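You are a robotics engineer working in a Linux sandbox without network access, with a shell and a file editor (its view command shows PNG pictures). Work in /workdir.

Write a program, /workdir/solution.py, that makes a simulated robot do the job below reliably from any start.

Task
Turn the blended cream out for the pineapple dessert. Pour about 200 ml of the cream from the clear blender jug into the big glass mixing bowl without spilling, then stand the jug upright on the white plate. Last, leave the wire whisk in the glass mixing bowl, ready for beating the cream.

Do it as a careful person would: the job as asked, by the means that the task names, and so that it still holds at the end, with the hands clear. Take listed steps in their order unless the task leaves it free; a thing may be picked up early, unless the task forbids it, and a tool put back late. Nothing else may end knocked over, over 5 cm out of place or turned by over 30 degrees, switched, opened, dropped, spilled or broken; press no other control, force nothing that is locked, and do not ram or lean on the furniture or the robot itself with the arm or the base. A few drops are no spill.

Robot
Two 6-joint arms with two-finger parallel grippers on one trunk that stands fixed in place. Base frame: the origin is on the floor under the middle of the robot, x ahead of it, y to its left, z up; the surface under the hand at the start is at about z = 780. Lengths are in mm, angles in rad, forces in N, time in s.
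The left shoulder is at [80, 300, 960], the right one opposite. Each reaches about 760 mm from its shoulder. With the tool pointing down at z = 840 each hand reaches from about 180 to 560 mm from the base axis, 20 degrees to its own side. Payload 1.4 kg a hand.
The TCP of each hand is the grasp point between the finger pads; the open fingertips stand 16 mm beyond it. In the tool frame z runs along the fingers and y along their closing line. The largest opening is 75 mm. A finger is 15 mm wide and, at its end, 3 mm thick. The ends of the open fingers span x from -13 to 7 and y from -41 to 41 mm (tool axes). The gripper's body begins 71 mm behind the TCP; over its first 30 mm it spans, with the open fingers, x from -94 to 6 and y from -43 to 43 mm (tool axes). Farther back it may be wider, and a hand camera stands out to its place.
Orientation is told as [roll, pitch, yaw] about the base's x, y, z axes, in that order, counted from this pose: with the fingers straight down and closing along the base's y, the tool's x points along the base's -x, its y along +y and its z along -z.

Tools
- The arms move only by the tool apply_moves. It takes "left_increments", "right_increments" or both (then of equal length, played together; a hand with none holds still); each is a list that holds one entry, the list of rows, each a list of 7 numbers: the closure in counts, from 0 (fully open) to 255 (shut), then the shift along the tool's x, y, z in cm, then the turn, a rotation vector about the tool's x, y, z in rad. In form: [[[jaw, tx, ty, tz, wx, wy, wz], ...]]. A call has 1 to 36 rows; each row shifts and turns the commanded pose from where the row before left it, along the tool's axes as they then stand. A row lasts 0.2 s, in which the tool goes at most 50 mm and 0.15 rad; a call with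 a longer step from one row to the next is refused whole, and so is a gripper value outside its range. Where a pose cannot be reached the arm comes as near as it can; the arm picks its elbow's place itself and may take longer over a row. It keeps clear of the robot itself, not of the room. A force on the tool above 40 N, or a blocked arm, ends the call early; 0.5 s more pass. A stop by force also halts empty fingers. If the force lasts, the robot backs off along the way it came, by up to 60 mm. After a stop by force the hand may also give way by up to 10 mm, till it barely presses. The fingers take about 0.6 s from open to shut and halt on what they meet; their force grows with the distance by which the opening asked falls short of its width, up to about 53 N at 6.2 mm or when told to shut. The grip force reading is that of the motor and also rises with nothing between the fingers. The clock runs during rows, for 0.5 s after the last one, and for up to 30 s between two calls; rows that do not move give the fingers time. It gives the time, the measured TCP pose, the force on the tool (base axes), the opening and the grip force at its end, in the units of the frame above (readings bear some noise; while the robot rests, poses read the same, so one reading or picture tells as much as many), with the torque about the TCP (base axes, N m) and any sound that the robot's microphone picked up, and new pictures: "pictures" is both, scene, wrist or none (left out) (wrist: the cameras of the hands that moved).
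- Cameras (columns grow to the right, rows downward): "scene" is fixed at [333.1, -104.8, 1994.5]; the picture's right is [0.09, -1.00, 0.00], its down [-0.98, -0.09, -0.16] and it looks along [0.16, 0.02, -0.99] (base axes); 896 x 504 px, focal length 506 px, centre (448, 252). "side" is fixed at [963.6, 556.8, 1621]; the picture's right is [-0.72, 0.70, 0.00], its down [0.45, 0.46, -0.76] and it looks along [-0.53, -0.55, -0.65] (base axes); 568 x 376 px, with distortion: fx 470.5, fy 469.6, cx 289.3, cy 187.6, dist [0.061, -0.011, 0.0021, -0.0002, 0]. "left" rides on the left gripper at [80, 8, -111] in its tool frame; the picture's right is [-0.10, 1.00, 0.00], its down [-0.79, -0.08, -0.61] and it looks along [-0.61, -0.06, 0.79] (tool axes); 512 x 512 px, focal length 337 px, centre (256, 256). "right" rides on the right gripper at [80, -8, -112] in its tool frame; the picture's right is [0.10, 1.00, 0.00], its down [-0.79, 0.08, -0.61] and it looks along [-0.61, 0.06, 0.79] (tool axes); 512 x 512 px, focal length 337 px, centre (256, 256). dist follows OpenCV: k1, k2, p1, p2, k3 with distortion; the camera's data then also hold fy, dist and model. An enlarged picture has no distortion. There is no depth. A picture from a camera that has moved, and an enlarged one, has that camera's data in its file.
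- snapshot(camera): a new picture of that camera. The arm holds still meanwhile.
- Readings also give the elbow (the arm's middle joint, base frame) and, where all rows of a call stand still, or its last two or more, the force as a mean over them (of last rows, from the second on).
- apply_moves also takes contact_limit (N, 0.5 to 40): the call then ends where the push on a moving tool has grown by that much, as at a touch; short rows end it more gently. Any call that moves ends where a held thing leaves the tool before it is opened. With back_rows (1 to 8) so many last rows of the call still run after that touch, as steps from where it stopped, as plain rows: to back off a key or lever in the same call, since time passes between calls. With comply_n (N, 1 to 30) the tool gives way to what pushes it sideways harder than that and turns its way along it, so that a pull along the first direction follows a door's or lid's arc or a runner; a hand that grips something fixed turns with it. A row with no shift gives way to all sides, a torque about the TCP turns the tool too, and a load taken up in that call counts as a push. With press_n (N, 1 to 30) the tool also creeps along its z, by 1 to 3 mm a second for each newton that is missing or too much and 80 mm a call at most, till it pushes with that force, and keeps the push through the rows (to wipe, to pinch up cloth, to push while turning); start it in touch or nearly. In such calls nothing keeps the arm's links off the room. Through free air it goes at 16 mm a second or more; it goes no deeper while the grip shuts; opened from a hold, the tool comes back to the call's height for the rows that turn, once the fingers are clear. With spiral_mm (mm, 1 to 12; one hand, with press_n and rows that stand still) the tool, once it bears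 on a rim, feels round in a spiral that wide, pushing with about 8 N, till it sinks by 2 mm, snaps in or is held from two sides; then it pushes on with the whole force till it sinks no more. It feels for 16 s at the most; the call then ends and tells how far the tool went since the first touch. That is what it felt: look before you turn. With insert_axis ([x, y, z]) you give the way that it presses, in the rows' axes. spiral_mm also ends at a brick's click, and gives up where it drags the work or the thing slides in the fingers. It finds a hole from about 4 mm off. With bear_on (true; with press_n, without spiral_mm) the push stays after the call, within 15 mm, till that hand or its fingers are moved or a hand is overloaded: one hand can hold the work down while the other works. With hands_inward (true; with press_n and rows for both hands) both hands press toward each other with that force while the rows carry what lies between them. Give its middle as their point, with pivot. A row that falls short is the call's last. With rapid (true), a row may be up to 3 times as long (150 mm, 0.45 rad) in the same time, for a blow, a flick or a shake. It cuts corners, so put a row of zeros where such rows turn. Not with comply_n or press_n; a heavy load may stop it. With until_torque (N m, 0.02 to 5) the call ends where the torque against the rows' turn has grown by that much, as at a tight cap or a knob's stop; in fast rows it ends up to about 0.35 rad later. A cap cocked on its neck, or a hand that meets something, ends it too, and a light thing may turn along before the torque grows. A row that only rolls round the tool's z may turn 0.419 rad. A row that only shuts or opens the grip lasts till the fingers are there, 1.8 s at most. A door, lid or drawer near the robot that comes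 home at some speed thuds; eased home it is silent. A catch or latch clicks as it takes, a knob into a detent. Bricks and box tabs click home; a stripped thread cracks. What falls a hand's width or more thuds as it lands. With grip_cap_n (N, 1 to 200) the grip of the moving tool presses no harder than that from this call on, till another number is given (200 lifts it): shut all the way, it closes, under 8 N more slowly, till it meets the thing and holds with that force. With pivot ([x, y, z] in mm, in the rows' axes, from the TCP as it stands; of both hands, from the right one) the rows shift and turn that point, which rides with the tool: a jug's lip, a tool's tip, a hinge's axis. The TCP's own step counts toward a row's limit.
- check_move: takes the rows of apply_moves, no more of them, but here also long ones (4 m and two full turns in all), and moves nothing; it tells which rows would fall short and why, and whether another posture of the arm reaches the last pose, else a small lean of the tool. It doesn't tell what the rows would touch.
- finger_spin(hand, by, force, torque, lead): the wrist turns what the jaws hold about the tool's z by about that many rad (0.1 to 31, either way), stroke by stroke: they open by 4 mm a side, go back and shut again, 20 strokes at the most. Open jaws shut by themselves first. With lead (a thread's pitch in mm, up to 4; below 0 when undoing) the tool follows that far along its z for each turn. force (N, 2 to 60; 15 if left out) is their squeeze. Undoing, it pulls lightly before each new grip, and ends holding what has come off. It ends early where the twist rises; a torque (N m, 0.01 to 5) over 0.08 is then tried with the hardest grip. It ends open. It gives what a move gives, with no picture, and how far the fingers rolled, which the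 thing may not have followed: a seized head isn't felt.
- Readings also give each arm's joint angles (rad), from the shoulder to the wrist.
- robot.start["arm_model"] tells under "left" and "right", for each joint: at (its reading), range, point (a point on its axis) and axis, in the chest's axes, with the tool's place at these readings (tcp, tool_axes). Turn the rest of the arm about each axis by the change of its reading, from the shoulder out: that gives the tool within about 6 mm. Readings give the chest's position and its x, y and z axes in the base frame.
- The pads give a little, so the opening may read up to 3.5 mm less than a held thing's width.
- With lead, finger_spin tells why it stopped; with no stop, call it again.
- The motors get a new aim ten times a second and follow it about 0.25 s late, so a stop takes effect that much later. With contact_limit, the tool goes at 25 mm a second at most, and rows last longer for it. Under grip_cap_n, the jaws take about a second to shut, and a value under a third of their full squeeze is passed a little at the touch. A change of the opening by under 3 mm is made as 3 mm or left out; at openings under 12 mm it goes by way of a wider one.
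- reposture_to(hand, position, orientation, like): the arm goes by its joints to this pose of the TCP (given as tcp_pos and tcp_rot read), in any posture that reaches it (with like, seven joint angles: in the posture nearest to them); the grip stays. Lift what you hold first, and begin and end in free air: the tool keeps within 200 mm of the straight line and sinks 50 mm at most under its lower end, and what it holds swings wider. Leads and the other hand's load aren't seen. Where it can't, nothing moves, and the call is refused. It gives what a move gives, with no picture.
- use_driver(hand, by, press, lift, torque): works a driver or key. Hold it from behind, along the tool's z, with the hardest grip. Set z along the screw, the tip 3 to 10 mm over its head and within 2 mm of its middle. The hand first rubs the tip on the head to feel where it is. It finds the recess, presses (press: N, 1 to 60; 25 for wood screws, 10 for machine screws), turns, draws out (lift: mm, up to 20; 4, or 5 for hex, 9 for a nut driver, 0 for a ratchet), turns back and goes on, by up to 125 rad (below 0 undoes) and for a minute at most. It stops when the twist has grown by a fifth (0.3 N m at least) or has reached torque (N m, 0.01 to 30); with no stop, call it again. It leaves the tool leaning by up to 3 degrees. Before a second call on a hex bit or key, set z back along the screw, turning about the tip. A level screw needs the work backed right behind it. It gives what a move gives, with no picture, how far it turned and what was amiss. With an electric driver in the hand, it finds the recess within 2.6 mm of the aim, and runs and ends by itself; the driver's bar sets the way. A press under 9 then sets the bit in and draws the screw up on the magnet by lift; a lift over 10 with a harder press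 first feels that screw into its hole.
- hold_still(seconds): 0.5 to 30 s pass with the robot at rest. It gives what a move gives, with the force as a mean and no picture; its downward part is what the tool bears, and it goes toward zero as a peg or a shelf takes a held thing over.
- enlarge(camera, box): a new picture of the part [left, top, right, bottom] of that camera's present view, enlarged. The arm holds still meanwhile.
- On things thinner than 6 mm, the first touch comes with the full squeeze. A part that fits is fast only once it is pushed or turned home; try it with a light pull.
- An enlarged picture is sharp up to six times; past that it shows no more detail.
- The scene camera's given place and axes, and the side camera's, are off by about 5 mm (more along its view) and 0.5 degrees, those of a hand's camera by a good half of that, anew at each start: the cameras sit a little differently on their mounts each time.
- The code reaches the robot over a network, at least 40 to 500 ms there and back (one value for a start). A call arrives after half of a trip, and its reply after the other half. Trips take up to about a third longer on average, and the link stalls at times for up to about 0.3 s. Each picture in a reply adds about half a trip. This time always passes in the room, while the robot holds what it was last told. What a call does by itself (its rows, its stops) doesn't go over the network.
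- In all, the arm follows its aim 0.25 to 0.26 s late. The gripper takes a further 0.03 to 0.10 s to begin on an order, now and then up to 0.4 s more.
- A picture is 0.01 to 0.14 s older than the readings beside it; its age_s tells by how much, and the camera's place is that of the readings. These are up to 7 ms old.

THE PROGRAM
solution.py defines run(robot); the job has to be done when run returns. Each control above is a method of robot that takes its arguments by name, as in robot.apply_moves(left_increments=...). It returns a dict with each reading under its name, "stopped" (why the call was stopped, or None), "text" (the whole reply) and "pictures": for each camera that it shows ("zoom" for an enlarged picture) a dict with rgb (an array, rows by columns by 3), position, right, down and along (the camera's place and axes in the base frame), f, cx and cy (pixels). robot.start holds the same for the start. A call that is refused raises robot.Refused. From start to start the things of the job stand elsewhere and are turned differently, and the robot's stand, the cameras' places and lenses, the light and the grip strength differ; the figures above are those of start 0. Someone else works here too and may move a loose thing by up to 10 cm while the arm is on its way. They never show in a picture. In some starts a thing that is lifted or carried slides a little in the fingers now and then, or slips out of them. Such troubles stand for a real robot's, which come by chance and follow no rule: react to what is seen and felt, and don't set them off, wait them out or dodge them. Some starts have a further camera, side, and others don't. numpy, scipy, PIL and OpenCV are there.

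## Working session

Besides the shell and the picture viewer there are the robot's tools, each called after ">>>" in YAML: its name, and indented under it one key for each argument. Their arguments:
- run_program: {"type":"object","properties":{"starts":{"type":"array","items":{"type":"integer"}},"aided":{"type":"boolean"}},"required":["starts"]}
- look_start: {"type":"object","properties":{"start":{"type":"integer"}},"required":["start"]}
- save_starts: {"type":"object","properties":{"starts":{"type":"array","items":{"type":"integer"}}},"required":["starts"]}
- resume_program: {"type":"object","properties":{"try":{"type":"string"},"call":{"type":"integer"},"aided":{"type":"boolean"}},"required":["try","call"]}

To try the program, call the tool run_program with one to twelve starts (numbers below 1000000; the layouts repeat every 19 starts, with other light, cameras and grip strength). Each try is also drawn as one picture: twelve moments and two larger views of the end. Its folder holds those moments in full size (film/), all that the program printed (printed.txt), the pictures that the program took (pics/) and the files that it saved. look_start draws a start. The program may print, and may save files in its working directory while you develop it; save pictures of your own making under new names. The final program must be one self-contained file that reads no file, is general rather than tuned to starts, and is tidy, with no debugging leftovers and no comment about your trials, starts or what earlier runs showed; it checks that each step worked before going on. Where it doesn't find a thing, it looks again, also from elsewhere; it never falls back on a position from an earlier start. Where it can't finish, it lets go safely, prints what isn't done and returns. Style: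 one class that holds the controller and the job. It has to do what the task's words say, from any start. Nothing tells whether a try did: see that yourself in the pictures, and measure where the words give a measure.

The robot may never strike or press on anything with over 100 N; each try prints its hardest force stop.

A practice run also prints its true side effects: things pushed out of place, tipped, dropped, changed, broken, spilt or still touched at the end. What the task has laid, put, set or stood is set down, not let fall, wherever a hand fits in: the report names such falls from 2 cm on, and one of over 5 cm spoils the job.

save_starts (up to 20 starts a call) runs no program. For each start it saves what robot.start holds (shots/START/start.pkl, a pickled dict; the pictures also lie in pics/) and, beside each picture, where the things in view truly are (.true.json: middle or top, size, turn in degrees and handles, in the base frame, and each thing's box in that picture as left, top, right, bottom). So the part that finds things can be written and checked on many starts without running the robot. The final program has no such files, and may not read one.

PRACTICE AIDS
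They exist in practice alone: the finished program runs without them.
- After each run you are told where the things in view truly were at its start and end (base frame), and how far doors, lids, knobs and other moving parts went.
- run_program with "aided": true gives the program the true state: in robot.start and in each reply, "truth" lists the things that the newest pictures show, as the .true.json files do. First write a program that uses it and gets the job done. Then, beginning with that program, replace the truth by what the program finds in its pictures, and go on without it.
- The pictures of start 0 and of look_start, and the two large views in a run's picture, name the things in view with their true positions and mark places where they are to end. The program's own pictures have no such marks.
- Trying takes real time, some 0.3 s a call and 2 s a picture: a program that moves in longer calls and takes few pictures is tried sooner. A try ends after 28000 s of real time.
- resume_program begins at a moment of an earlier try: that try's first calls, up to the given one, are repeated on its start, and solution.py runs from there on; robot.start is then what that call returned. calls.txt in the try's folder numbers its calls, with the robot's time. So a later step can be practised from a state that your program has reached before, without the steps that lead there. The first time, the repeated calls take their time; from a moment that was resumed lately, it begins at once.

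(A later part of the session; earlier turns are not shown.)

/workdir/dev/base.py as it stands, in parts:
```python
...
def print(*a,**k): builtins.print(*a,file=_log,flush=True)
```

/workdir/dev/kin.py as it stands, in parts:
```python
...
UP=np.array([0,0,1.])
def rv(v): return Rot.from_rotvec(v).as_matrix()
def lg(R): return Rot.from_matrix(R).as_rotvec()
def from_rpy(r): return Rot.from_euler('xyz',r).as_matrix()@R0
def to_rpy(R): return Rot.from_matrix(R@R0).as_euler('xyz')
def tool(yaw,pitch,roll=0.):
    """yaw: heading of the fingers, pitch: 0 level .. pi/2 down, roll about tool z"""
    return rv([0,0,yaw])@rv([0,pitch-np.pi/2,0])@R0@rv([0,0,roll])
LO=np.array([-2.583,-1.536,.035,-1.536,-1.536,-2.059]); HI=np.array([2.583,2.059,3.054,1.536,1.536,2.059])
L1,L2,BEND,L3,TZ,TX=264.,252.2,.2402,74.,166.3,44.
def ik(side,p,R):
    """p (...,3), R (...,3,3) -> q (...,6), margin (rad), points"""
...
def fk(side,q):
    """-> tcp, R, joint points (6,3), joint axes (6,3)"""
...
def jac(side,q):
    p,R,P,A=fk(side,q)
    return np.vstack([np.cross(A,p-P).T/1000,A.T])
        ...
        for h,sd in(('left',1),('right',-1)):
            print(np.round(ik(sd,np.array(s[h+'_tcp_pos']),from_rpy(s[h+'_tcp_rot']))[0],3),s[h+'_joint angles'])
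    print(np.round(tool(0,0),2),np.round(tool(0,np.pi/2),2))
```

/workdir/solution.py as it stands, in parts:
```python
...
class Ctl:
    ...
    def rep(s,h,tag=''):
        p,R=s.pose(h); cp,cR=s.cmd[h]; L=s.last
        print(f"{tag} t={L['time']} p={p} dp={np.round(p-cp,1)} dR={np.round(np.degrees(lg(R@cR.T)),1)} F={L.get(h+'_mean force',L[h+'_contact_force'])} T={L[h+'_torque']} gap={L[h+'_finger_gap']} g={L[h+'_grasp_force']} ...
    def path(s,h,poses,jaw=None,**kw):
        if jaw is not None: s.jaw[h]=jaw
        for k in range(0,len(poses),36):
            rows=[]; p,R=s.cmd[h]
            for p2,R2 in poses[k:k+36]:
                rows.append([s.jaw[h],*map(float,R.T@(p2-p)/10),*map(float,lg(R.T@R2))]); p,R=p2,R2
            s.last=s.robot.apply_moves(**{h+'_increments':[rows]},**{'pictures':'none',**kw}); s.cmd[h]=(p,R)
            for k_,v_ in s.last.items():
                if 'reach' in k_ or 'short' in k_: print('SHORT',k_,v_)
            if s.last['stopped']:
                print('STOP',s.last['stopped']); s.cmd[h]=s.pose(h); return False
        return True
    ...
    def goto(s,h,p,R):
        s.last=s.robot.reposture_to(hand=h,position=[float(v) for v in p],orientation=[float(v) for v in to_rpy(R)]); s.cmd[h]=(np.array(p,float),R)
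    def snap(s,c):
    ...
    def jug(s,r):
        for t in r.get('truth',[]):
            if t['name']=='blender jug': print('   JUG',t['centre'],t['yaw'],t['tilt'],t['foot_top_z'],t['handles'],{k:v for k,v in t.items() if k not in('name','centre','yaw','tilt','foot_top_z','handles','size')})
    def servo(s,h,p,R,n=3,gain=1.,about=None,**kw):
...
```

View /tmp/a.png

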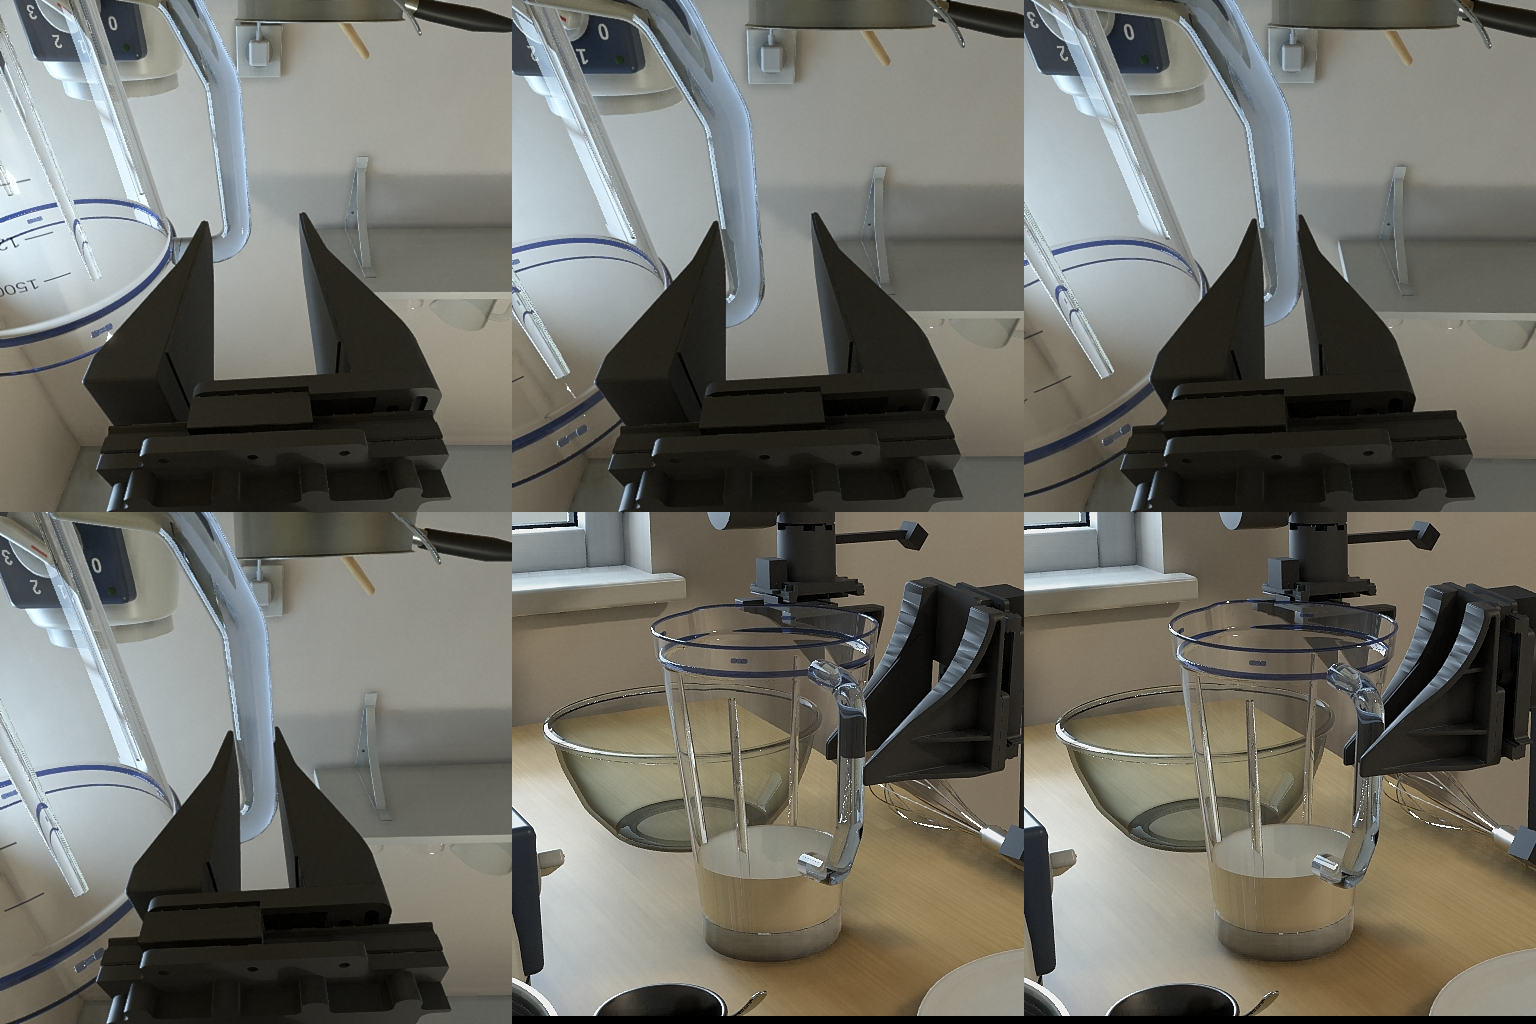

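```bash
cd /workdir/dev; cat > plan1.py <<'E'
from kin import *
KP=np.array([80,80,80,10,10,10.])
def jugR(yaw,tilt): return rv([0,0,yaw])@rv([0,tilt,0])
def gripT(ch,pitch=5,h=140,past=12):
    R=tool(ch*np.pi/2,np.radians(pitch)); return np.array([-117,0,h])+past*R[:,2],R
def ev(side,o,Rj,G,W=8,com=(-8,0,90)):
    p=o+Rj@G[0]; R=Rj@G[1]
    q,m=ik(side,p,R)
    if m<0: return q,m,None
    F=np.array([0,0,W]); c=o+Rj@np.array(com)-p
    tau=jac(side,q).T@np.r_[F,np.cross(c/1000,F)]
    return q,m,tau/KP
if __name__=='__main__':
  np.set_printoptions(linewidth=200,suppress=True,precision=2)
  for side in(-1,1):
   for pos in ((620,0),(560,0),(500,0),(500,100),(560,-100),(680,-40),(470,300),(630,240),(442,204)):
    s=f'{side} {pos}: '
    for ch in(1,-1):
      s+=f'\n     ch{ch} '
      for hd in range(-180,180,10):
        q,m,dq=ev(side,np.array([*pos,800.]),jugR(np.radians(hd+180),0),gripT(ch))
        if m>.03 and abs(dq).max()<.2: s+=f'{hd}:{abs(dq).max()*100:.0f}({np.degrees(q[4]):.0f}) '
    print(s)
  print('pour')
  for b in ((581,-351),(563,-398),(620,-270),(530,-377),(620,-170),(570,-170),(670,-220),(632,-338)):
   for ch in (1,-1):
    s=f'{b} ch{ch} '
    for sp in range(-200,60,10):
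        Rj=jugR(np.radians(sp),np.radians(75)); e=np.array([np.cos(np.radians(sp)),np.sin(np.radians(sp)),0])
        tip=np.array([*b,920.])-25*e
        q,m,dq=ev(-1,tip-Rj@[88,0,221],Rj,gripT(ch),com=(5,0,100))
        if m>.03 and abs(dq).max()<.2: s+=f'{sp}:{abs(dq).max()*100:.0f}({np.degrees(q[4]):.0f}) '
    print(s)
E
python plan1.py
```

```text
-1 (620, 0): 
     ch1 -180:18(71) -170:14(82) 90:9(-45) 100:11(-35) 110:13(-23) 120:16(-11) 130:18(2) 140:20(15) 170:20(57) 
     ch-1 -130:16(-79) -120:19(-66) -80:19(-10) -70:17(3) -60:15(16) -50:12(28) -40:10(39) -30:9(49) 
-1 (560, 0): 
     ch1 -180:18(68) -170:15(81) 80:9(-59) 90:9(-50) 100:10(-39) 110:12(-28) 120:15(-16) 130:17(-3) 140:19(10) 170:20(54) 
     ch-1 -130:14(-83) -120:18(-71) -110:20(-57) -80:20(-13) -70:18(1) -60:15(14) -50:13(26) -40:10(37) -30:9(48) -20:9(58) 
-1 (500, 0): 
     ch1 -180:19(65) -170:16(78) 70:9(-73) 80:9(-64) 90:9(-55) 100:9(-45) 110:11(-34) 120:14(-22) 130:16(-10) 140:19(4) 
     ch-1 -130:12(-85) -120:17(-76) -110:19(-63) -80:20(-17) -70:18(-2) -60:16(11) -50:13(24) -40:11(36) -30:9(46) -20:9(56) -10:9(66) 0:9(74) 
-1 (500, 100): 
     ch1 -170:19(66) -160:16(79) 90:9(-60) 100:9(-51) 110:9(-40) 120:12(-29) 130:15(-17) 140:17(-5) 150:19(9) 
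     ch-1 -120:13(-84) -110:18(-72) -100:20(-58) -70:20(-15) -60:18(-1) -50:16(12) -40:13(24) -30:11(35) -20:9(46) -10:9(56) 
-1 (560, -100): 
     ch1 -180:15(81) 60:9(-71) 70:9(-62) 80:9(-52) 90:9(-42) 100:12(-31) 110:14(-19) 120:17(-6) 130:19(8) 160:20(53) 170:18(68) 
     ch-1 -140:12(-84) -130:17(-73) -120:19(-59) -90:20(-13) -80:18(1) -70:15(14) -60:13(27) -50:10(38) -40:9(49) -30:9(58) -20:9(68) -10:9(76) 
-1 (680, -40): 
     ch1 -180:17(77) 90:10(-39) 100:12(-28) 110:15(-16) 120:17(-4) 130:19(9) 170:19(64) 
     ch-1 -140:14(-83) -130:18(-71) -120:20(-58) -90:20(-17) -80:18(-4) -70:16(9) -60:14(21) -50:11(33) 
-1 (470, 300): 
     ch1 -160:19(60) -150:18(72) 140:15(-18) 150:17(-6) 160:19(6) 
     ch-1 -100:17(-74) -90:19(-61) -50:19(-8) -40:17(5) -30:15(17) 
-1 (630, 240): 
     ch1 
     ch-1 
-1 (442, 204): 
     ch1 -160:19(65) -150:16(77) 110:9(-50) 120:9(-40) 130:12(-29) 140:15(-17) 150:17(-5) 160:19(9) 
     ch-1 -110:13(-83) -100:18(-72) -90:19(-59) -60:20(-16) -50:18(-3) -40:16(10) -30:14(22) -20:11(34) -10:9(44) 
1 (620, 0): 
     ch1 30:9(-49) 40:10(-39) 50:12(-28) 60:15(-16) 70:17(-3) 80:19(10) 120:19(66) 130:16(79) 
     ch-1 -180:18(-71) -170:20(-57) -140:20(-15) -130:18(-2) -120:16(11) -110:13(23) -100:11(35) -90:9(45) 170:14(-82) 
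1 (560, 0): 
     ch1 20:9(-58) 30:9(-48) 40:10(-37) 50:13(-26) 60:15(-14) 70:18(-1) 80:20(13) 110:20(57) 120:18(71) 130:14(83) 
     ch-1 -180:18(-68) -170:20(-54) -140:19(-10) -130:17(3) -120:15(16) -110:12(28) -100:10(39) -90:9(50) -80:9(59) 170:15(-81) 
1 (500, 0): 
     ch1 0:9(-74) 10:9(-66) 20:9(-56) 30:9(-46) 40:11(-36) 50:13(-24) 60:16(-11) 70:18(2) 80:20(17) 110:19(63) 120:17(76) 130:12(85) 
     ch-1 -180:19(-65) -140:19(-4) -130:16(10) -120:14(22) -110:11(34) -100:9(45) -90:9(55) -80:9(64) -70:9(73) 170:16(-78) 
1 (500, 100): 
     ch1 0:9(-83) 10:9(-76) 20:9(-67) 30:9(-58) 40:9(-48) 50:10(-38) 60:13(-26) 70:16(-13) 80:18(1) 90:20(16) 120:19(64) 130:16(78) 
     ch-1 -180:16(-80) -170:19(-66) -140:20(-18) -130:18(-2) -120:16(12) -110:13(25) -100:10(37) -90:9(47) -80:9(57) -70:9(66) -60:9(75) -50:9(82) 
1 (560, -100): 
     ch1 20:9(-48) 30:10(-38) 40:13(-27) 50:15(-15) 60:18(-2) 70:19(11) 110:18(66) 120:16(79) 
     ch-1 -180:20(-57) -150:20(-15) -140:18(-1) -130:16(12) -120:13(24) -110:11(35) -100:9(46) 160:15(-82) 170:18(-70) 
1 (680, -40): 
     ch1 50:13(-25) 60:16(-13) 70:18(-1) 80:19(12) 120:19(66) 130:16(78) 
     ch-1 -180:18(-69) -170:20(-56) -140:20(-15) -130:18(-2) -120:16(10) -110:14(22) 170:15(-81) 
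1 (470, 300): 
     ch1 30:9(-82) 40:9(-74) 50:9(-66) 60:9(-57) 70:9(-47) 80:10(-36) 90:13(-24) 100:16(-10) 110:19(6) 140:19(60) 150:17(76) 160:11(85) 
     ch-1 -160:11(-85) -150:17(-76) -140:19(-60) -110:19(-6) -100:16(10) -90:13(24) -80:10(36) -70:9(47) -60:9(57) -50:9(66) -40:9(74) -30:9(82) 
1 (630, 240): 
     ch1 40:9(-63) 50:9(-53) 60:9(-43) 70:11(-32) 80:14(-20) 90:17(-8) 100:19(6) 140:19(64) 150:16(77) 160:12(85) 
     ch-1 -170:12(-85) -160:17(-75) -150:19(-61) -120:20(-17) -110:18(-3) -100:16(10) -90:14(23) -80:11(34) -70:9(45) -60:9(55) -50:9(64) 
1 (442, 204): 
     ch1 10:12(-85) 20:9(-80) 30:9(-72) 40:9(-64) 50:9(-54) 60:9(-44) 70:11(-33) 80:14(-20) 90:17(-5) 100:19(12) 130:18(68) 140:14(83) 
     ch-1 -170:12(-84) -160:18(-71) -130:20(-15) -120:18(2) -110:15(17) -100:12(31) -90:9(42) -80:9(53) -70:9(62) -60:9(71) -50:9(78) -40:11(84) 
pour
(581, -351) ch1 -160:12(-78) -150:14(-69) -140:16(-60) -130:17(-50) -120:18(-39) -110:19(-28) -100:19(-16) -90:18(-3) -80:17(11) -70:15(26) -60:13(41) -50:9(56) -40:6(71) -30:4(85) 
(581, -351) ch-1 20:4(-83) 30:7(-69) 40:10(-55) 50:13(-39) 
(563, -398) ch1 -160:13(-73) -150:15(-64) -140:16(-55) -130:18(-45) -120:18(-34) -110:19(-22) -100:19(-9) -90:18(4) -80:16(19) -70:14(34) -60:11(50) -50:8(65) -40:4(79) 
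(563, -398) ch-1 20:5(-76) 30:8(-62) 40:12(-47) 50:14(-31) 
(620, -270) ch1 -140:15(-66) -130:16(-57) -120:17(-47) -110:18(-36) -100:19(-25) -90:19(-13) -80:18(0) -70:17(14) -60:15(28) -50:12(43) -40:9(58) -30:6(72) -20:4(85) 
(620, -270) ch-1 30:4(-80) 40:7(-66) 50:10(-52) 
(530, -377) ch1 -170:11(-84) -160:13(-76) -150:14(-67) -140:16(-58) -130:17(-48) -120:18(-37) -110:19(-26) -100:19(-13) -90:18(1) -80:17(16) -70:14(31) -60:11(47) -50:8(63) -40:5(78) 
(530, -377) ch-1 20:4(-80) 30:7(-65) 40:11(-50) 50:14(-34) 
(620, -170) ch1 -120:16(-56) -110:17(-46) -100:18(-36) -90:19(-25) -80:19(-12) -70:18(1) -60:17(14) -50:15(29) -40:12(43) -30:9(58) -20:6(72) -10:4(85) 
(620, -170) ch-1 40:4(-80) 50:7(-66) 
(570, -170) ch1 -140:12(-77) -130:14(-69) -120:16(-59) -110:17(-50) -100:18(-39) -90:19(-28) -80:19(-16) -70:18(-3) -60:17(11) -50:15(26) -40:13(41) -30:9(57) -20:6(71) -10:4(85) 
(570, -170) ch-1 -200:14(70) 40:4(-83) 50:7(-69) 
(670, -220) ch1 -110:18(-39) -100:19(-28) -90:19(-17) -80:19(-4) -70:18(9) -60:16(23) -50:13(37) -40:11(51) -30:8(65) -20:5(78) 
(670, -220) ch-1 30:4(-84) 40:6(-71) 50:9(-58) 
(632, -338) ch1 -140:16(-60) -130:17(-50) -120:18(-39) -110:19(-28) -100:19(-16) -90:19(-4) -80:17(10) -70:16(24) -60:13(39) -50:10(53) -40:7(67) -30:4(81) 
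(632, -338) ch-1 20:4(-84) 30:6(-71) 40:9(-57) 50:12(-42) 
```

```bash
cd /workdir/dev; cat > base2.py <<'E'
import builtins
_log=open('log.txt','w')
def print(*a,**k): builtins.print(*a,file=_log,flush=True)
np.set_printoptions(linewidth=220,suppress=True,precision=3)
SIDE={'left':1,'right':-1}
KP=np.array([80,80,80,10,10,10.])
D=np.radians
def jugR(yaw,tilt=0): return rv([0,0,yaw])@rv([0,tilt,0])
def gripT(ch,pitch=5,h=145,past=12):
    R=tool(ch*np.pi/2,np.radians(pitch)); return np.array([-117,0,h])+past*R[:,2],R
def ease(n):
    t=np.arange(1,n+1)/n; return t*t*(3-2*t)
class Ctl:
    def __init__(s,robot):
        s.robot=robot; s.last=robot.start
        s.cmd={h:s.pose(h) for h in SIDE}; s.jaw={h:0 for h in SIDE}
        s.aim={h:ik(SIDE[h],*s.pose(h))[0] for h in SIDE}
        s.W={h:0. for h in SIDE}; s.com={h:np.zeros(3) for h in SIDE}; s.bias={h:np.zeros(6) for h in SIDE}
    def pose(s,h): return np.array(s.last[h+'_tcp_pos']),from_rpy(s.last[h+'_tcp_rot'])
    def tr(s,r=None): return {t['name']:t for t in (r or s.last).get('truth',[])}
    def q(s,h): return ik(SIDE[h],*s.pose(h))[0]
    def sag(s,h,q,W):
        p,R,_,_=fk(SIDE[h],q); F=np.array([0,0,W])
        return jac(SIDE[h],q).T@np.r_[F,np.cross(R@s.com[h]/1000,F)]/KP
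    def play(s,h,Q,W=None,jaw=None,**kw):
        if jaw is not None: s.jaw[h]=jaw
        W=np.full(len(Q),s.W[h]) if W is None else np.broadcast_to(W,len(Q))
        rows=[]; ends=[]; p,R=s.cmd[h]
        for q,w in zip(Q,W):
            qc=q+s.sag(h,q,w)+s.bias[h]
            if (qc<LO).any() or (qc>HI).any() or qc[2]<BEND+.1: print('LIMIT',qc)
            p2,R2=fk(SIDE[h],qc)[:2]; t=lg(R.T@R2); n=int(max(1,np.ceil(np.linalg.norm(p2-p)/48),np.ceil(np.linalg.norm(t)/.145)))
            pa,Ra=p,R
            for k in range(1,n+1):
                p3,R3=pa+(p2-pa)*k/n,Ra@rv(t*k/n)
                rows.append([s.jaw[h],*map(float,R.T@(p3-p)/10),*map(float,lg(R.T@R3))]); p,R=p3,R3; ends.append((p,R))
        s.aim[h]=Q[-1]; s.W[h]=W[-1]
        if len(rows)>36 and W.max()>0: print('LONG',len(rows))
        for k in range(0,len(rows),36):
            s.last=s.robot.apply_moves(**{h+'_increments':[rows[k:k+36]]},**{'pictures':'none',**kw}); s.cmd[h]=ends[k:k+36][-1]
            for k_,v_ in s.last.items():
                if 'reach' in k_ or 'short' in k_ or 'sound' in k_ or 'heard' in k_: print('NOTE',k_,v_)
            if s.last['stopped']:
                print('STOP',s.last['stopped']); s.cmd[h]=s.pose(h); s.aim[h]=s.q(h); s.W[h]=0.; s.bias[h]*=0; return False
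        return True
    def IK(s,h,p,R):
        q,m=ik(SIDE[h],np.array(p,float),R)
        if m<0: print('UNREACH',p,q,m)
        return q
    def swing(s,h,q,speed=.08,**kw):
        a=s.aim[h]; n=int(max(2,np.ceil(1.5*np.abs(q-a).max()/speed)))
        return s.play(h,[a+(q-a)*t for t in ease(n)],**kw)
    def line(s,h,p,R=None,step=20,turn=.1,**kw):
        p0,Ra=fk(SIDE[h],s.aim[h])[:2]; p=np.array(p,float); R=Ra if R is None else R; w=lg(Ra.T@R)
        n=int(max(2,np.ceil(1.5*np.linalg.norm(p-p0)/step),np.ceil(1.5*np.linalg.norm(w)/turn)))
        return s.play(h,[s.IK(h,p0+(p-p0)*t,Ra@rv(w*t)) for t in ease(n)],**kw)
    def grip(s,h,jaw,n=5,**kw): return s.play(h,[s.aim[h]]*n,jaw=jaw,**kw)
    def rep(s,h,tag=''):
        p,R=s.pose(h); ap,aR=fk(SIDE[h],s.aim[h])[:2]; L=s.last; q=s.q(h); qc=ik(SIDE[h],*s.cmd[h])[0]
        print(f"{tag} t={L['time']} W={s.W[h]:.1f} p={p} ep={np.round(p-ap)} eR={np.round(np.degrees(lg(R@aR.T)),1)} q={np.round(q,2)} eq={q-s.aim[h]} dq={q-qc} F={L[h+'_contact_force']} gap={L[h+'_finger_gap']} {L['stopped'] or ''}")
    def snap(s,c): return s.robot.snapshot(camera=c)
    def zoom(s,cam,P,rad):
        p=s.robot.start['pictures'][cam]
        c=np.array(P)-p['position']
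        z=c@p['along']; u=p['cx']+p['f']*(c@p['right'])/z; v=p['cy']+p['f']*(c@p['down'])/z
        h=p['f']*rad/z; H,W=p['rgb'].shape[:2]
        return s.robot.enlarge(camera=cam,box=[int(max(0,u-h)),int(max(0,v-h)),int(min(W,u+h)),int(min(H,v+h))])
    def jug(s,r):
        t=s.tr(r).get('blender jug')
        if t: print('      JUG',t['centre'],t['yaw'],t['tilt'],t['foot_top_z'],t['handles'],{k:v for k,v in t.items() if k not in('name','centre','yaw','tilt','foot_top_z','handles','size','box')})
E
cat > mk.sh <<'E'
#!/bin/bash
cd /workdir/dev; (sed '/^if __name__/,$d' kin.py; cat base2.py $1) > ../solution.py
E
cat > e10.py <<'E'
def run(robot):
    c=Ctl(robot); T=c.tr(); j=T['blender jug']; h='right'
    y=D(j['yaw']); e=np.array([np.cos(y),np.sin(y),0]); ax=np.array([*j['centre'][:2],780])+12*e
    G=gripT(1); Rj=jugR(y); g=ax+Rj@G[0]; R=Rj@G[1]; t=R[:,2]
    c.line(h,[380,-300,1020],jaw=120,step=40)
    c.swing(h,c.IK(h,g-70*t+120*UP,R)); c.rep(h,'above')
    c.line(h,g-70*t); c.rep(h,'pre'); c.snap(h)
    c.line(h,g-30*t); c.rep(h,'pre2')
    c.bias[h]-=(c.q(h)-c.aim[h])*.7
    c.line(h,g,step=10); c.rep(h,'at'); c.snap(h)
    c.grip(h,255,8); c.rep(h,'grip'); c.snap(h); c.jug(c.zoom('scene',ax+130*UP,170))
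    c.aim[h]=c.q(h); c.bias[h]*=0
    g,R=c.pose(h); c.com[h]=R.T@(ax+90*UP-8*e-g)
    for W in (3,5,6,7,8,9):
        c.play(h,[c.aim[h]]*4,W=np.linspace(c.W[h],W,5)[1:]); c.rep(h); c.jug(c.snap('side'))
    for dz in (20,40,60,40,20,40):
        c.line(h,g+dz*UP,step=10); c.rep(h,f'dz{dz}'); c.jug(c.snap('side'))
    c.snap(h); c.zoom('scene',ax+130*UP,170)
E
./mk.sh e10.py
```

```text
(no output)
```

>>> run_program:
  starts: [5]
  aided: true

```text
start 5: the program ran to its end; ended at 52 s after 36 calls; force stops 0; side effects: jug is still touched; picture: runs/015_start5/film.png
truly, at the start (base frame, mm): blender jug middle [638.0, 4.0, 891.0], turned -79.0 degrees; glass mixing bowl middle [583.0, -256.0, 830.0], turned 177.0 degrees; side plate middle [457.0, 320.0, 790.0], turned -130.0 degrees; whisk middle [410.0, -30.0, 807.0], turned -90.0 degrees; teaspoon middle [742.0, 224.0, 834.0], turned -75.0 degrees; small black cup middle [748.0, 195.0, 808.0], turned -90.0 degrees; filler cap middle [715.0, 500.0, 801.0], turned -70.0 degrees; drinking glass middle [758.0, -190.0, 826.0], turned -90.0 degrees; blender lid middle [715.0, 500.0, 792.0], turned -70.0 degrees
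truly, at the end (base frame, mm): blender jug middle [638.0, 10.0, 891.0], turned -84.0 degrees; glass mixing bowl middle [583.0, -256.0, 830.0], turned 177.0 degrees; side plate middle [457.0, 320.0, 790.0], turned -130.0 degrees; whisk middle [410.0, -30.0, 807.0], turned -90.0 degrees; blender speed dial middle [757.0, 9.0, 857.0], turned to 0.0 degrees (shut 0.0, open 135.0); small black cup middle [748.0, 195.0, 808.0], turned -90.0 degrees; teaspoon middle [742.0, 224.0, 834.0], turned -75.0 degrees; pulse button middle [763.0, 4.0, 818.0], slid to -0.0 (shut 0.0, open 3.0); blender base middle [845.0, 9.0, 857.0], turned -90.0 degrees; jug safety pin middle [883.0, 9.0, 919.0], slid to -0.0 (shut 0.0, open 5.0); pineapple piece middle [860.0, 243.0, 815.0], turned 48.0 degrees; pineapple piece middle [849.0, 263.0, 814.0], turned 79.0 degrees; pineapple piece middle [882.0, 215.0, 799.0], turned 39.0 degrees; pineapple piece middle [876.0, 242.0, 806.0], turned -31.0 degrees; pineapple piece middle [880.0, 249.0, 814.0], turned -24.0 degrees; pineapple piece middle [867.0, 268.0, 814.0], turned 66.0 degrees
truly, parts that move: blender speed dial turns from 0 (shut) to 135 (open) degrees: 0 at the start, 0 to 0 on the way, 0 at the end; pulse button slides from 0 (shut) to 3 (open) mm: -0 at the start, -0 to -0 on the way, -0 at the end; jug safety pin slides from 0 (shut) to 5 (open) mm: -0 at the start, -0 to -0 on the way, -0 at the end
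```

```bash
cd /workdir; cat runs/015_start5/log.txt
```

```text
UNREACH [ 380. -300. 1020.] [ 0.003  0.376  1.216  1.546 -0.005 -0.007] -0.00995533365750001
LIMIT [ 0.003  0.376  1.216  1.546 -0.005 -0.007]
NOTE right hand out of reach, approached as far as the arm can row 6 (row 6: joint 4 at its end (1 is at the shoulder); short by 4.0 mm and 0.0 rad)
LIMIT [ 0.005  0.376  1.216  1.542 -0.006 -0.006]
above t=10.2 W=0.0 p=[ 563.3   93.4 1055.8] ep=[ 2. -3.  6.] eR=[ 0.3 -0.7 -0.1] q=[ 0.81  0.65  1.37 -0.36 -0.62  0.06] eq=[-0.005 -0.007  0.001 -0.01   0.003 -0.006] dq=[-0.005 -0.007  0.001 -0.01   0.003 -0.006] F=[0.1, -0.9, 0.9] gap=40.0 
pre t=12.9 W=0.0 p=[564.2  96.9 935.2] ep=[3. 1. 5.] eR=[ 0.3 -0.6 -0. ] q=[ 0.81  0.84  1.54 -0.72 -0.62  0.06] eq=[-0.003  0.001 -0.014 -0.     0.002 -0.005] dq=[-0.003  0.001 -0.014 -0.     0.002 -0.005] F=[-0.1, 0.1, 1.6] gap=40.0 
pre2 t=15.3 W=0.0 p=[599.  105.7 931.5] ep=[-1.  2.  5.] eR=[ 0.7 -0.9 -0.2] q=[ 0.78  0.96  1.34 -0.64 -0.59  0.06] eq=[ 0.006 -0.003  0.004 -0.022 -0.009 -0.002] dq=[ 0.006 -0.003  0.004 -0.022 -0.009 -0.002] F=[-2.0, -0.3, -0.3] gap=40.0 
at t=17.2 W=0.0 p=[630.7 107.7 924.6] ep=[ 1. -2.  1.] eR=[ 0.2 -0.2  0.1] q=[ 0.74  1.07  1.14 -0.54 -0.54  0.05] eq=[-0.004 -0.003  0.008 -0.009  0.006  0.001] dq=[-0.    -0.005  0.01  -0.024 -0.001 -0.001] F=[-7.0, -5.2, 2.0] gap=40.0 
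grip t=20.6 W=0.0 p=[634.8 100.2 927.9] ep=[ 5. -9.  4.] eR=[-2.2 -0.5 -1.2] q=[ 0.73  1.07  1.12 -0.52 -0.57  0.02] eq=[-0.01  -0.004 -0.007  0.01  -0.015 -0.038] dq=[-0.006 -0.006 -0.004 -0.006 -0.022 -0.04 ] F=[-3.2, -3.3, 1.9] gap=16.3 
      JUG [639.0, 8.0, 892.0] -89.0 1 [779.0, 1005.0] [[638.0, 98.0, 938.0]] {}
 t=23.6 W=3.0 p=[635.9  98.3 929.6] ep=[ 1. -2.  2.] eR=[-0.6 -0.2 -0.1] q=[ 0.73  1.07  1.12 -0.52 -0.57  0.  ] eq=[-0.002 -0.003 -0.     0.002 -0.    -0.012] dq=[-0.002  0.02   0.014  0.045  0.005  0.018] F=[4.4, 4.4, -3.1] gap=16.3 
      JUG [639.0, 9.0, 892.0] -88.0 1 [779.0, 1004.0] [[637.0, 99.0, 937.0]] {}
 t=26.1 W=5.0 p=[636.1  98.2 929.9] ep=[ 1. -2.  2.] eR=[-0.7 -0.3 -0.1] q=[ 0.73  1.07  1.12 -0.52 -0.57  0.  ] eq=[-0.002 -0.002 -0.002  0.001 -0.001 -0.015] dq=[-0.002  0.036  0.022  0.073  0.007  0.036] F=[-4.7, -2.9, -3.9] gap=16.3 
      JUG [639.0, 9.0, 892.0] -89.0 1 [779.0, 1004.0] [[637.0, 99.0, 937.0]] {}
 t=28.4 W=6.0 p=[635.8  98.8 929.9] ep=[ 1. -1.  2.] eR=[-0.8 -0.3 -0.1] q=[ 0.73  1.07  1.12 -0.52 -0.57 -0.  ] eq=[-0.001 -0.001 -0.003 -0.    -0.003 -0.017] dq=[-0.001  0.045  0.025  0.087  0.007  0.044] F=[-5.7, -5.0, -3.8] gap=16.3 
      JUG [639.0, 9.0, 892.0] -89.0 1 [779.0, 1004.0] [[637.0, 99.0, 937.0]] {}
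 t=30.8 W=7.0 p=[635.9  98.9 930.7] ep=[ 1. -1.  3.] eR=[-0.7 -0.4 -0.2] q=[ 0.73  1.07  1.12 -0.52 -0.57 -0.  ] eq=[-0.001 -0.001 -0.004 -0.    -0.004 -0.016] dq=[-0.001  0.052  0.029  0.101  0.008  0.054] F=[-7.6, -6.0, -4.5] gap=16.3 
      JUG [639.0, 9.0, 892.0] -89.0 1 [779.0, 1005.0] [[637.0, 99.0, 938.0]] {}
STOP stopped in row 4 (right hand): the arm was blocked; the commanded pose is now the measured one
 t=33.7 W=0.0 p=[635.1 100.6 927.7] ep=[ 0. -0.  0.] eR=[-0.  0. -0.] q=[ 0.73  1.07  1.12 -0.51 -0.56  0.  ] eq=[0. 0. 0. 0. 0. 0.] dq=[0. 0. 0. 0. 0. 0.] F=[0.4, -0.1, -0.7] gap=16.3 stopped in row 4 (right hand): the arm was blocked; the commanded pose is now the measured one
      JUG [639.0, 11.0, 892.0] -88.0 1 [779.0, 1004.0] [[636.0, 101.0, 937.0]] {}
STOP stopped in row 4 (right hand): the arm was blocked; the commanded pose is now the measured one
 t=36.6 W=0.0 p=[634.4 102.  927.1] ep=[ 0. -0. -0.] eR=[-0.  0. -0.] q=[ 0.74  1.07  1.12 -0.51 -0.55 -0.  ] eq=[0. 0. 0. 0. 0. 0.] dq=[0. 0. 0. 0. 0. 0.] F=[0.4, 0.1, -2.0] gap=16.3 stopped in row 4 (right hand): the arm was blocked; the commanded pose is now the measured one
      JUG [639.0, 13.0, 891.0] -87.0 0 [779.0, 1003.0] [[635.0, 103.0, 936.0]] {}
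dz20 t=38.9 W=0.0 p=[634.1 100.8 927.9] ep=[ -1.   1. -20.] eR=[-0.4  0.6  0.1] q=[ 0.73  1.06  1.12 -0.49 -0.55 -0.  ] eq=[ 0.001  0.032  0.01  -0.029 -0.     0.001] dq=[ 0.001  0.032  0.01  -0.029 -0.     0.001] F=[4.4, 2.8, -4.9] gap=16.3 
      JUG [639.0, 12.0, 891.0] -87.0 1 [779.0, 1003.0] [[634.0, 103.0, 936.0]] {}
dz40 t=41.1 W=0.0 p=[630.6  99.8 928.6] ep=[ -4.  -0. -39.] eR=[-1.2  3.   0.2] q=[ 0.73  1.04  1.11 -0.41 -0.54  0.02] eq=[ 0.002  0.041  0.028 -0.004  0.004  0.022] dq=[ 0.002  0.041  0.028 -0.004  0.004  0.022] F=[-2.0, -2.2, -6.7] gap=16.3 
      JUG [638.0, 11.0, 891.0] -85.0 1 [779.0, 1003.0] [[631.0, 102.0, 936.0]] {}
dz60 t=43.5 W=0.0 p=[628.4  99.  929.6] ep=[ -6.  -1. -58.] eR=[-2.   5.1  0.1] q=[ 0.73  1.03  1.09 -0.34 -0.54  0.04] eq=[0.002 0.055 0.041 0.014 0.006 0.039] dq=[0.002 0.055 0.041 0.014 0.006 0.039] F=[0.2, 0.4, -8.2] gap=16.3 
      JUG [638.0, 10.0, 892.0] -83.0 1 [779.0, 1005.0] [[628.0, 101.0, 936.0]] {}
dz40 t=45.7 W=0.0 p=[628.8  98.2 928.3] ep=[ -6.  -2. -40.] eR=[-1.6  4.6 -0.2] q=[ 0.73  1.03  1.1  -0.36 -0.55  0.03] eq=[ 0.002  0.032  0.017  0.049 -0.     0.038] dq=[ 0.002  0.032  0.017  0.049 -0.     0.038] F=[-0.5, -0.9, -3.8] gap=16.3 
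      JUG [638.0, 10.0, 891.0] -83.0 1 [779.0, 1003.0] [[628.0, 100.0, 936.0]] {}
dz20 t=47.8 W=0.0 p=[629.2  97.9 927.3] ep=[ -6.  -2. -21.] eR=[-1.3  3.6 -0.3] q=[ 0.73  1.03  1.12 -0.4  -0.55  0.03] eq=[ 0.002  0.005  0.009  0.063 -0.004  0.03 ] dq=[ 0.002  0.005  0.009  0.063 -0.004  0.03 ] F=[-1.8, -1.1, -1.2] gap=16.3 
      JUG [638.0, 10.0, 891.0] -84.0 0 [780.0, 1002.0] [[628.0, 100.0, 936.0]] {}
dz40 t=50.0 W=0.0 p=[629.5  97.9 928.8] ep=[ -5.  -2. -39.] eR=[-1.4  3.5 -0.2] q=[ 0.73  1.03  1.12 -0.4  -0.55  0.02] eq=[ 0.002  0.033  0.032  0.011 -0.003  0.028] dq=[ 0.002  0.033  0.032  0.011 -0.003  0.028] F=[5.8, 5.8, -7.3] gap=16.3 
      JUG [638.0, 10.0, 891.0] -84.0 0 [780.0, 1002.0] [[628.0, 100.0, 935.0]] {}
```

View /workdir/runs/015_start5/film.png

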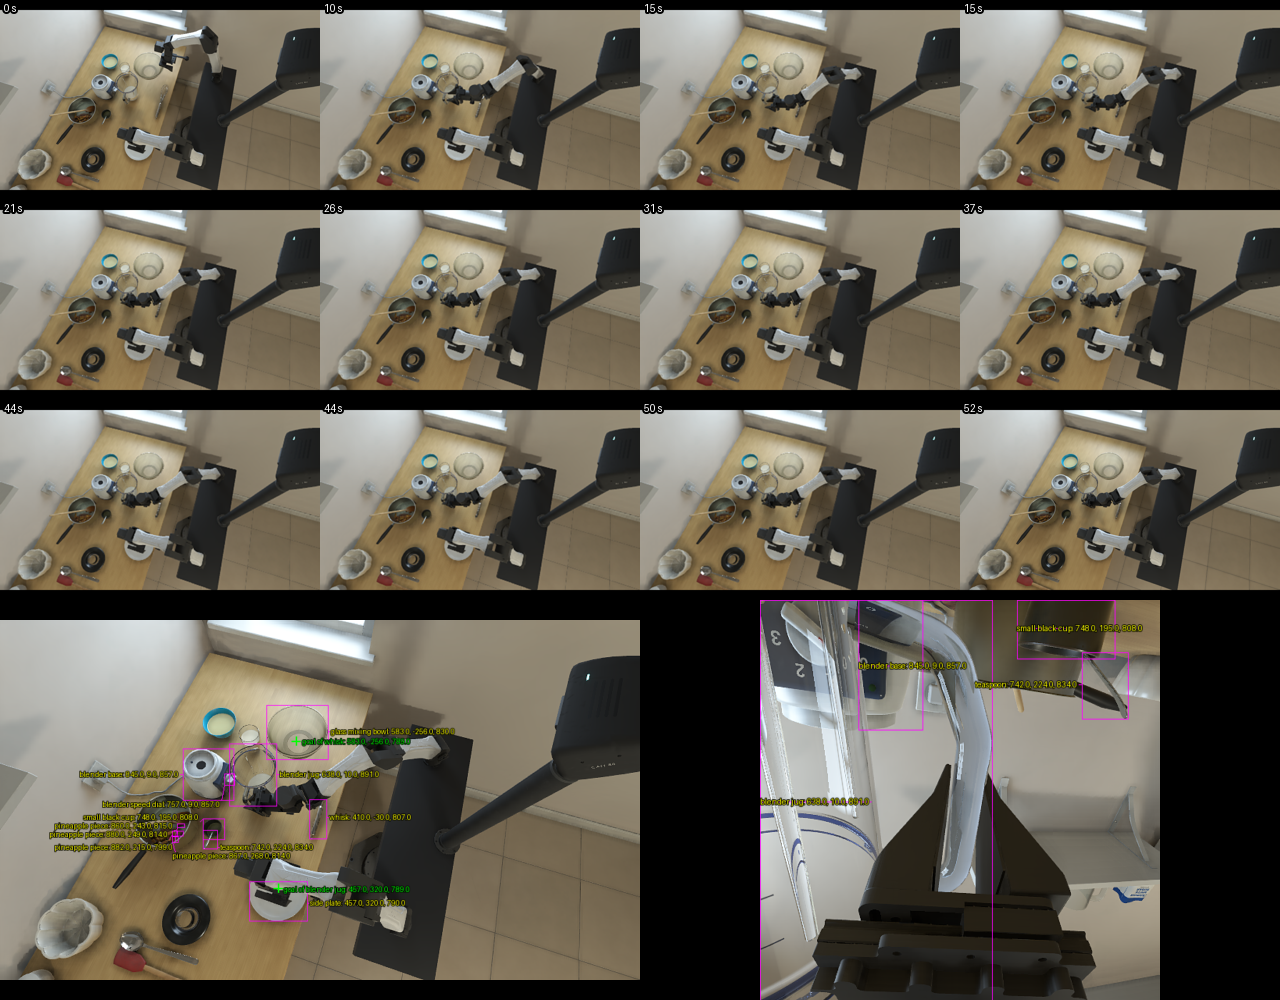

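```bash
cd /workdir/dev; cat > e11.py <<'E'
def run(robot):
    c=Ctl(robot); h='right'
    c.grip(h,255,3)
    def ramp(tag,p,R,seq,**kw):
        p=np.array(p,float); q=c.IK(h,p,R)
        c.line(h,c.pose(h)[0]*[1,1,0]+[0,0,920]); c.swing(h,c.IK(h,p*[1,1,0]+[0,0,920],R)); c.line(h,p)
        for dq in seq:
            if kw.get('rep'):
                P,Rr=fk(-1,q+dq)[:2]
                try: c.last=robot.reposture_to(hand=h,position=[float(v) for v in P],orientation=[float(v) for v in to_rpy(Rr)])
                except robot.Refused as e: print('refused',e); break
                c.cmd[h]=(P,Rr); c.aim[h]=q+dq; ok=not c.last['stopped']
                if not ok: c.cmd[h]=c.pose(h); c.aim[h]=c.q(h)
            else: ok=c.swing(h,q+dq,speed=.04,**kw)
            c.rep(h,tag)
            if not ok: break
    e=np.array([np.cos(.6),-np.sin(.6),0]); b=np.array([60,-300,796])
    p=b+470*e; R=tool(-.6,np.radians(55))
    seq=[np.array([0,.05,.03,d,0,0]) for d in np.arange(.08,.4,.03)]
    ramp('neg',p,R,seq)
    p=np.array([400,-480,796.]); R=tool(-.45,np.radians(88)); J=jac(-1,ik(-1,p,R)[0])
    seq=[-F*J[2]/KP for F in (8,12,14,16,18,20,22,25,28)]
    ramp('pos',p,R,seq)
    ramp('pos comply',p,R,seq,comply_n=30)
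    ramp('pos rapid',p,R,seq,rapid=True)
    ramp('pos reposture',p,R,seq,rep=True)
    c.line(h,c.pose(h)[0]*[1,1,0]+[0,0,920])
E
./mk.sh e11.py
```

```text
(no output)
```

>>> run_program:
  starts: [5]
  aided: true

```text
start 5: the program ran to its end; ended at 106 s after 61 calls; force stops 0; side effects: none; picture: runs/016_start5/film.png
truly, at the start (base frame, mm): blender jug middle [638.0, 4.0, 891.0], turned -79.0 degrees; glass mixing bowl middle [583.0, -256.0, 830.0], turned 177.0 degrees; side plate middle [457.0, 320.0, 790.0], turned -130.0 degrees; whisk middle [410.0, -30.0, 807.0], turned -90.0 degrees; teaspoon middle [742.0, 224.0, 834.0], turned -75.0 degrees; small black cup middle [748.0, 195.0, 808.0], turned -90.0 degrees; filler cap middle [715.0, 500.0, 801.0], turned -70.0 degrees; drinking glass middle [758.0, -190.0, 826.0], turned -90.0 degrees; blender lid middle [715.0, 500.0, 792.0], turned -70.0 degrees
truly, at the end (base frame, mm): blender jug middle [638.0, 4.0, 891.0], turned -79.0 degrees; glass mixing bowl middle [590.0, -342.0, 830.0], turned 177.0 degrees; side plate middle [457.0, 320.0, 790.0], turned -130.0 degrees; whisk middle [410.0, -30.0, 807.0], turned -90.0 degrees; teaspoon middle [742.0, 224.0, 834.0], turned -75.0 degrees; small black cup middle [748.0, 195.0, 808.0], turned -90.0 degrees; filler cap middle [715.0, 500.0, 801.0], turned -70.0 degrees; blender lid middle [715.0, 500.0, 792.0], turned -70.0 degrees
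```

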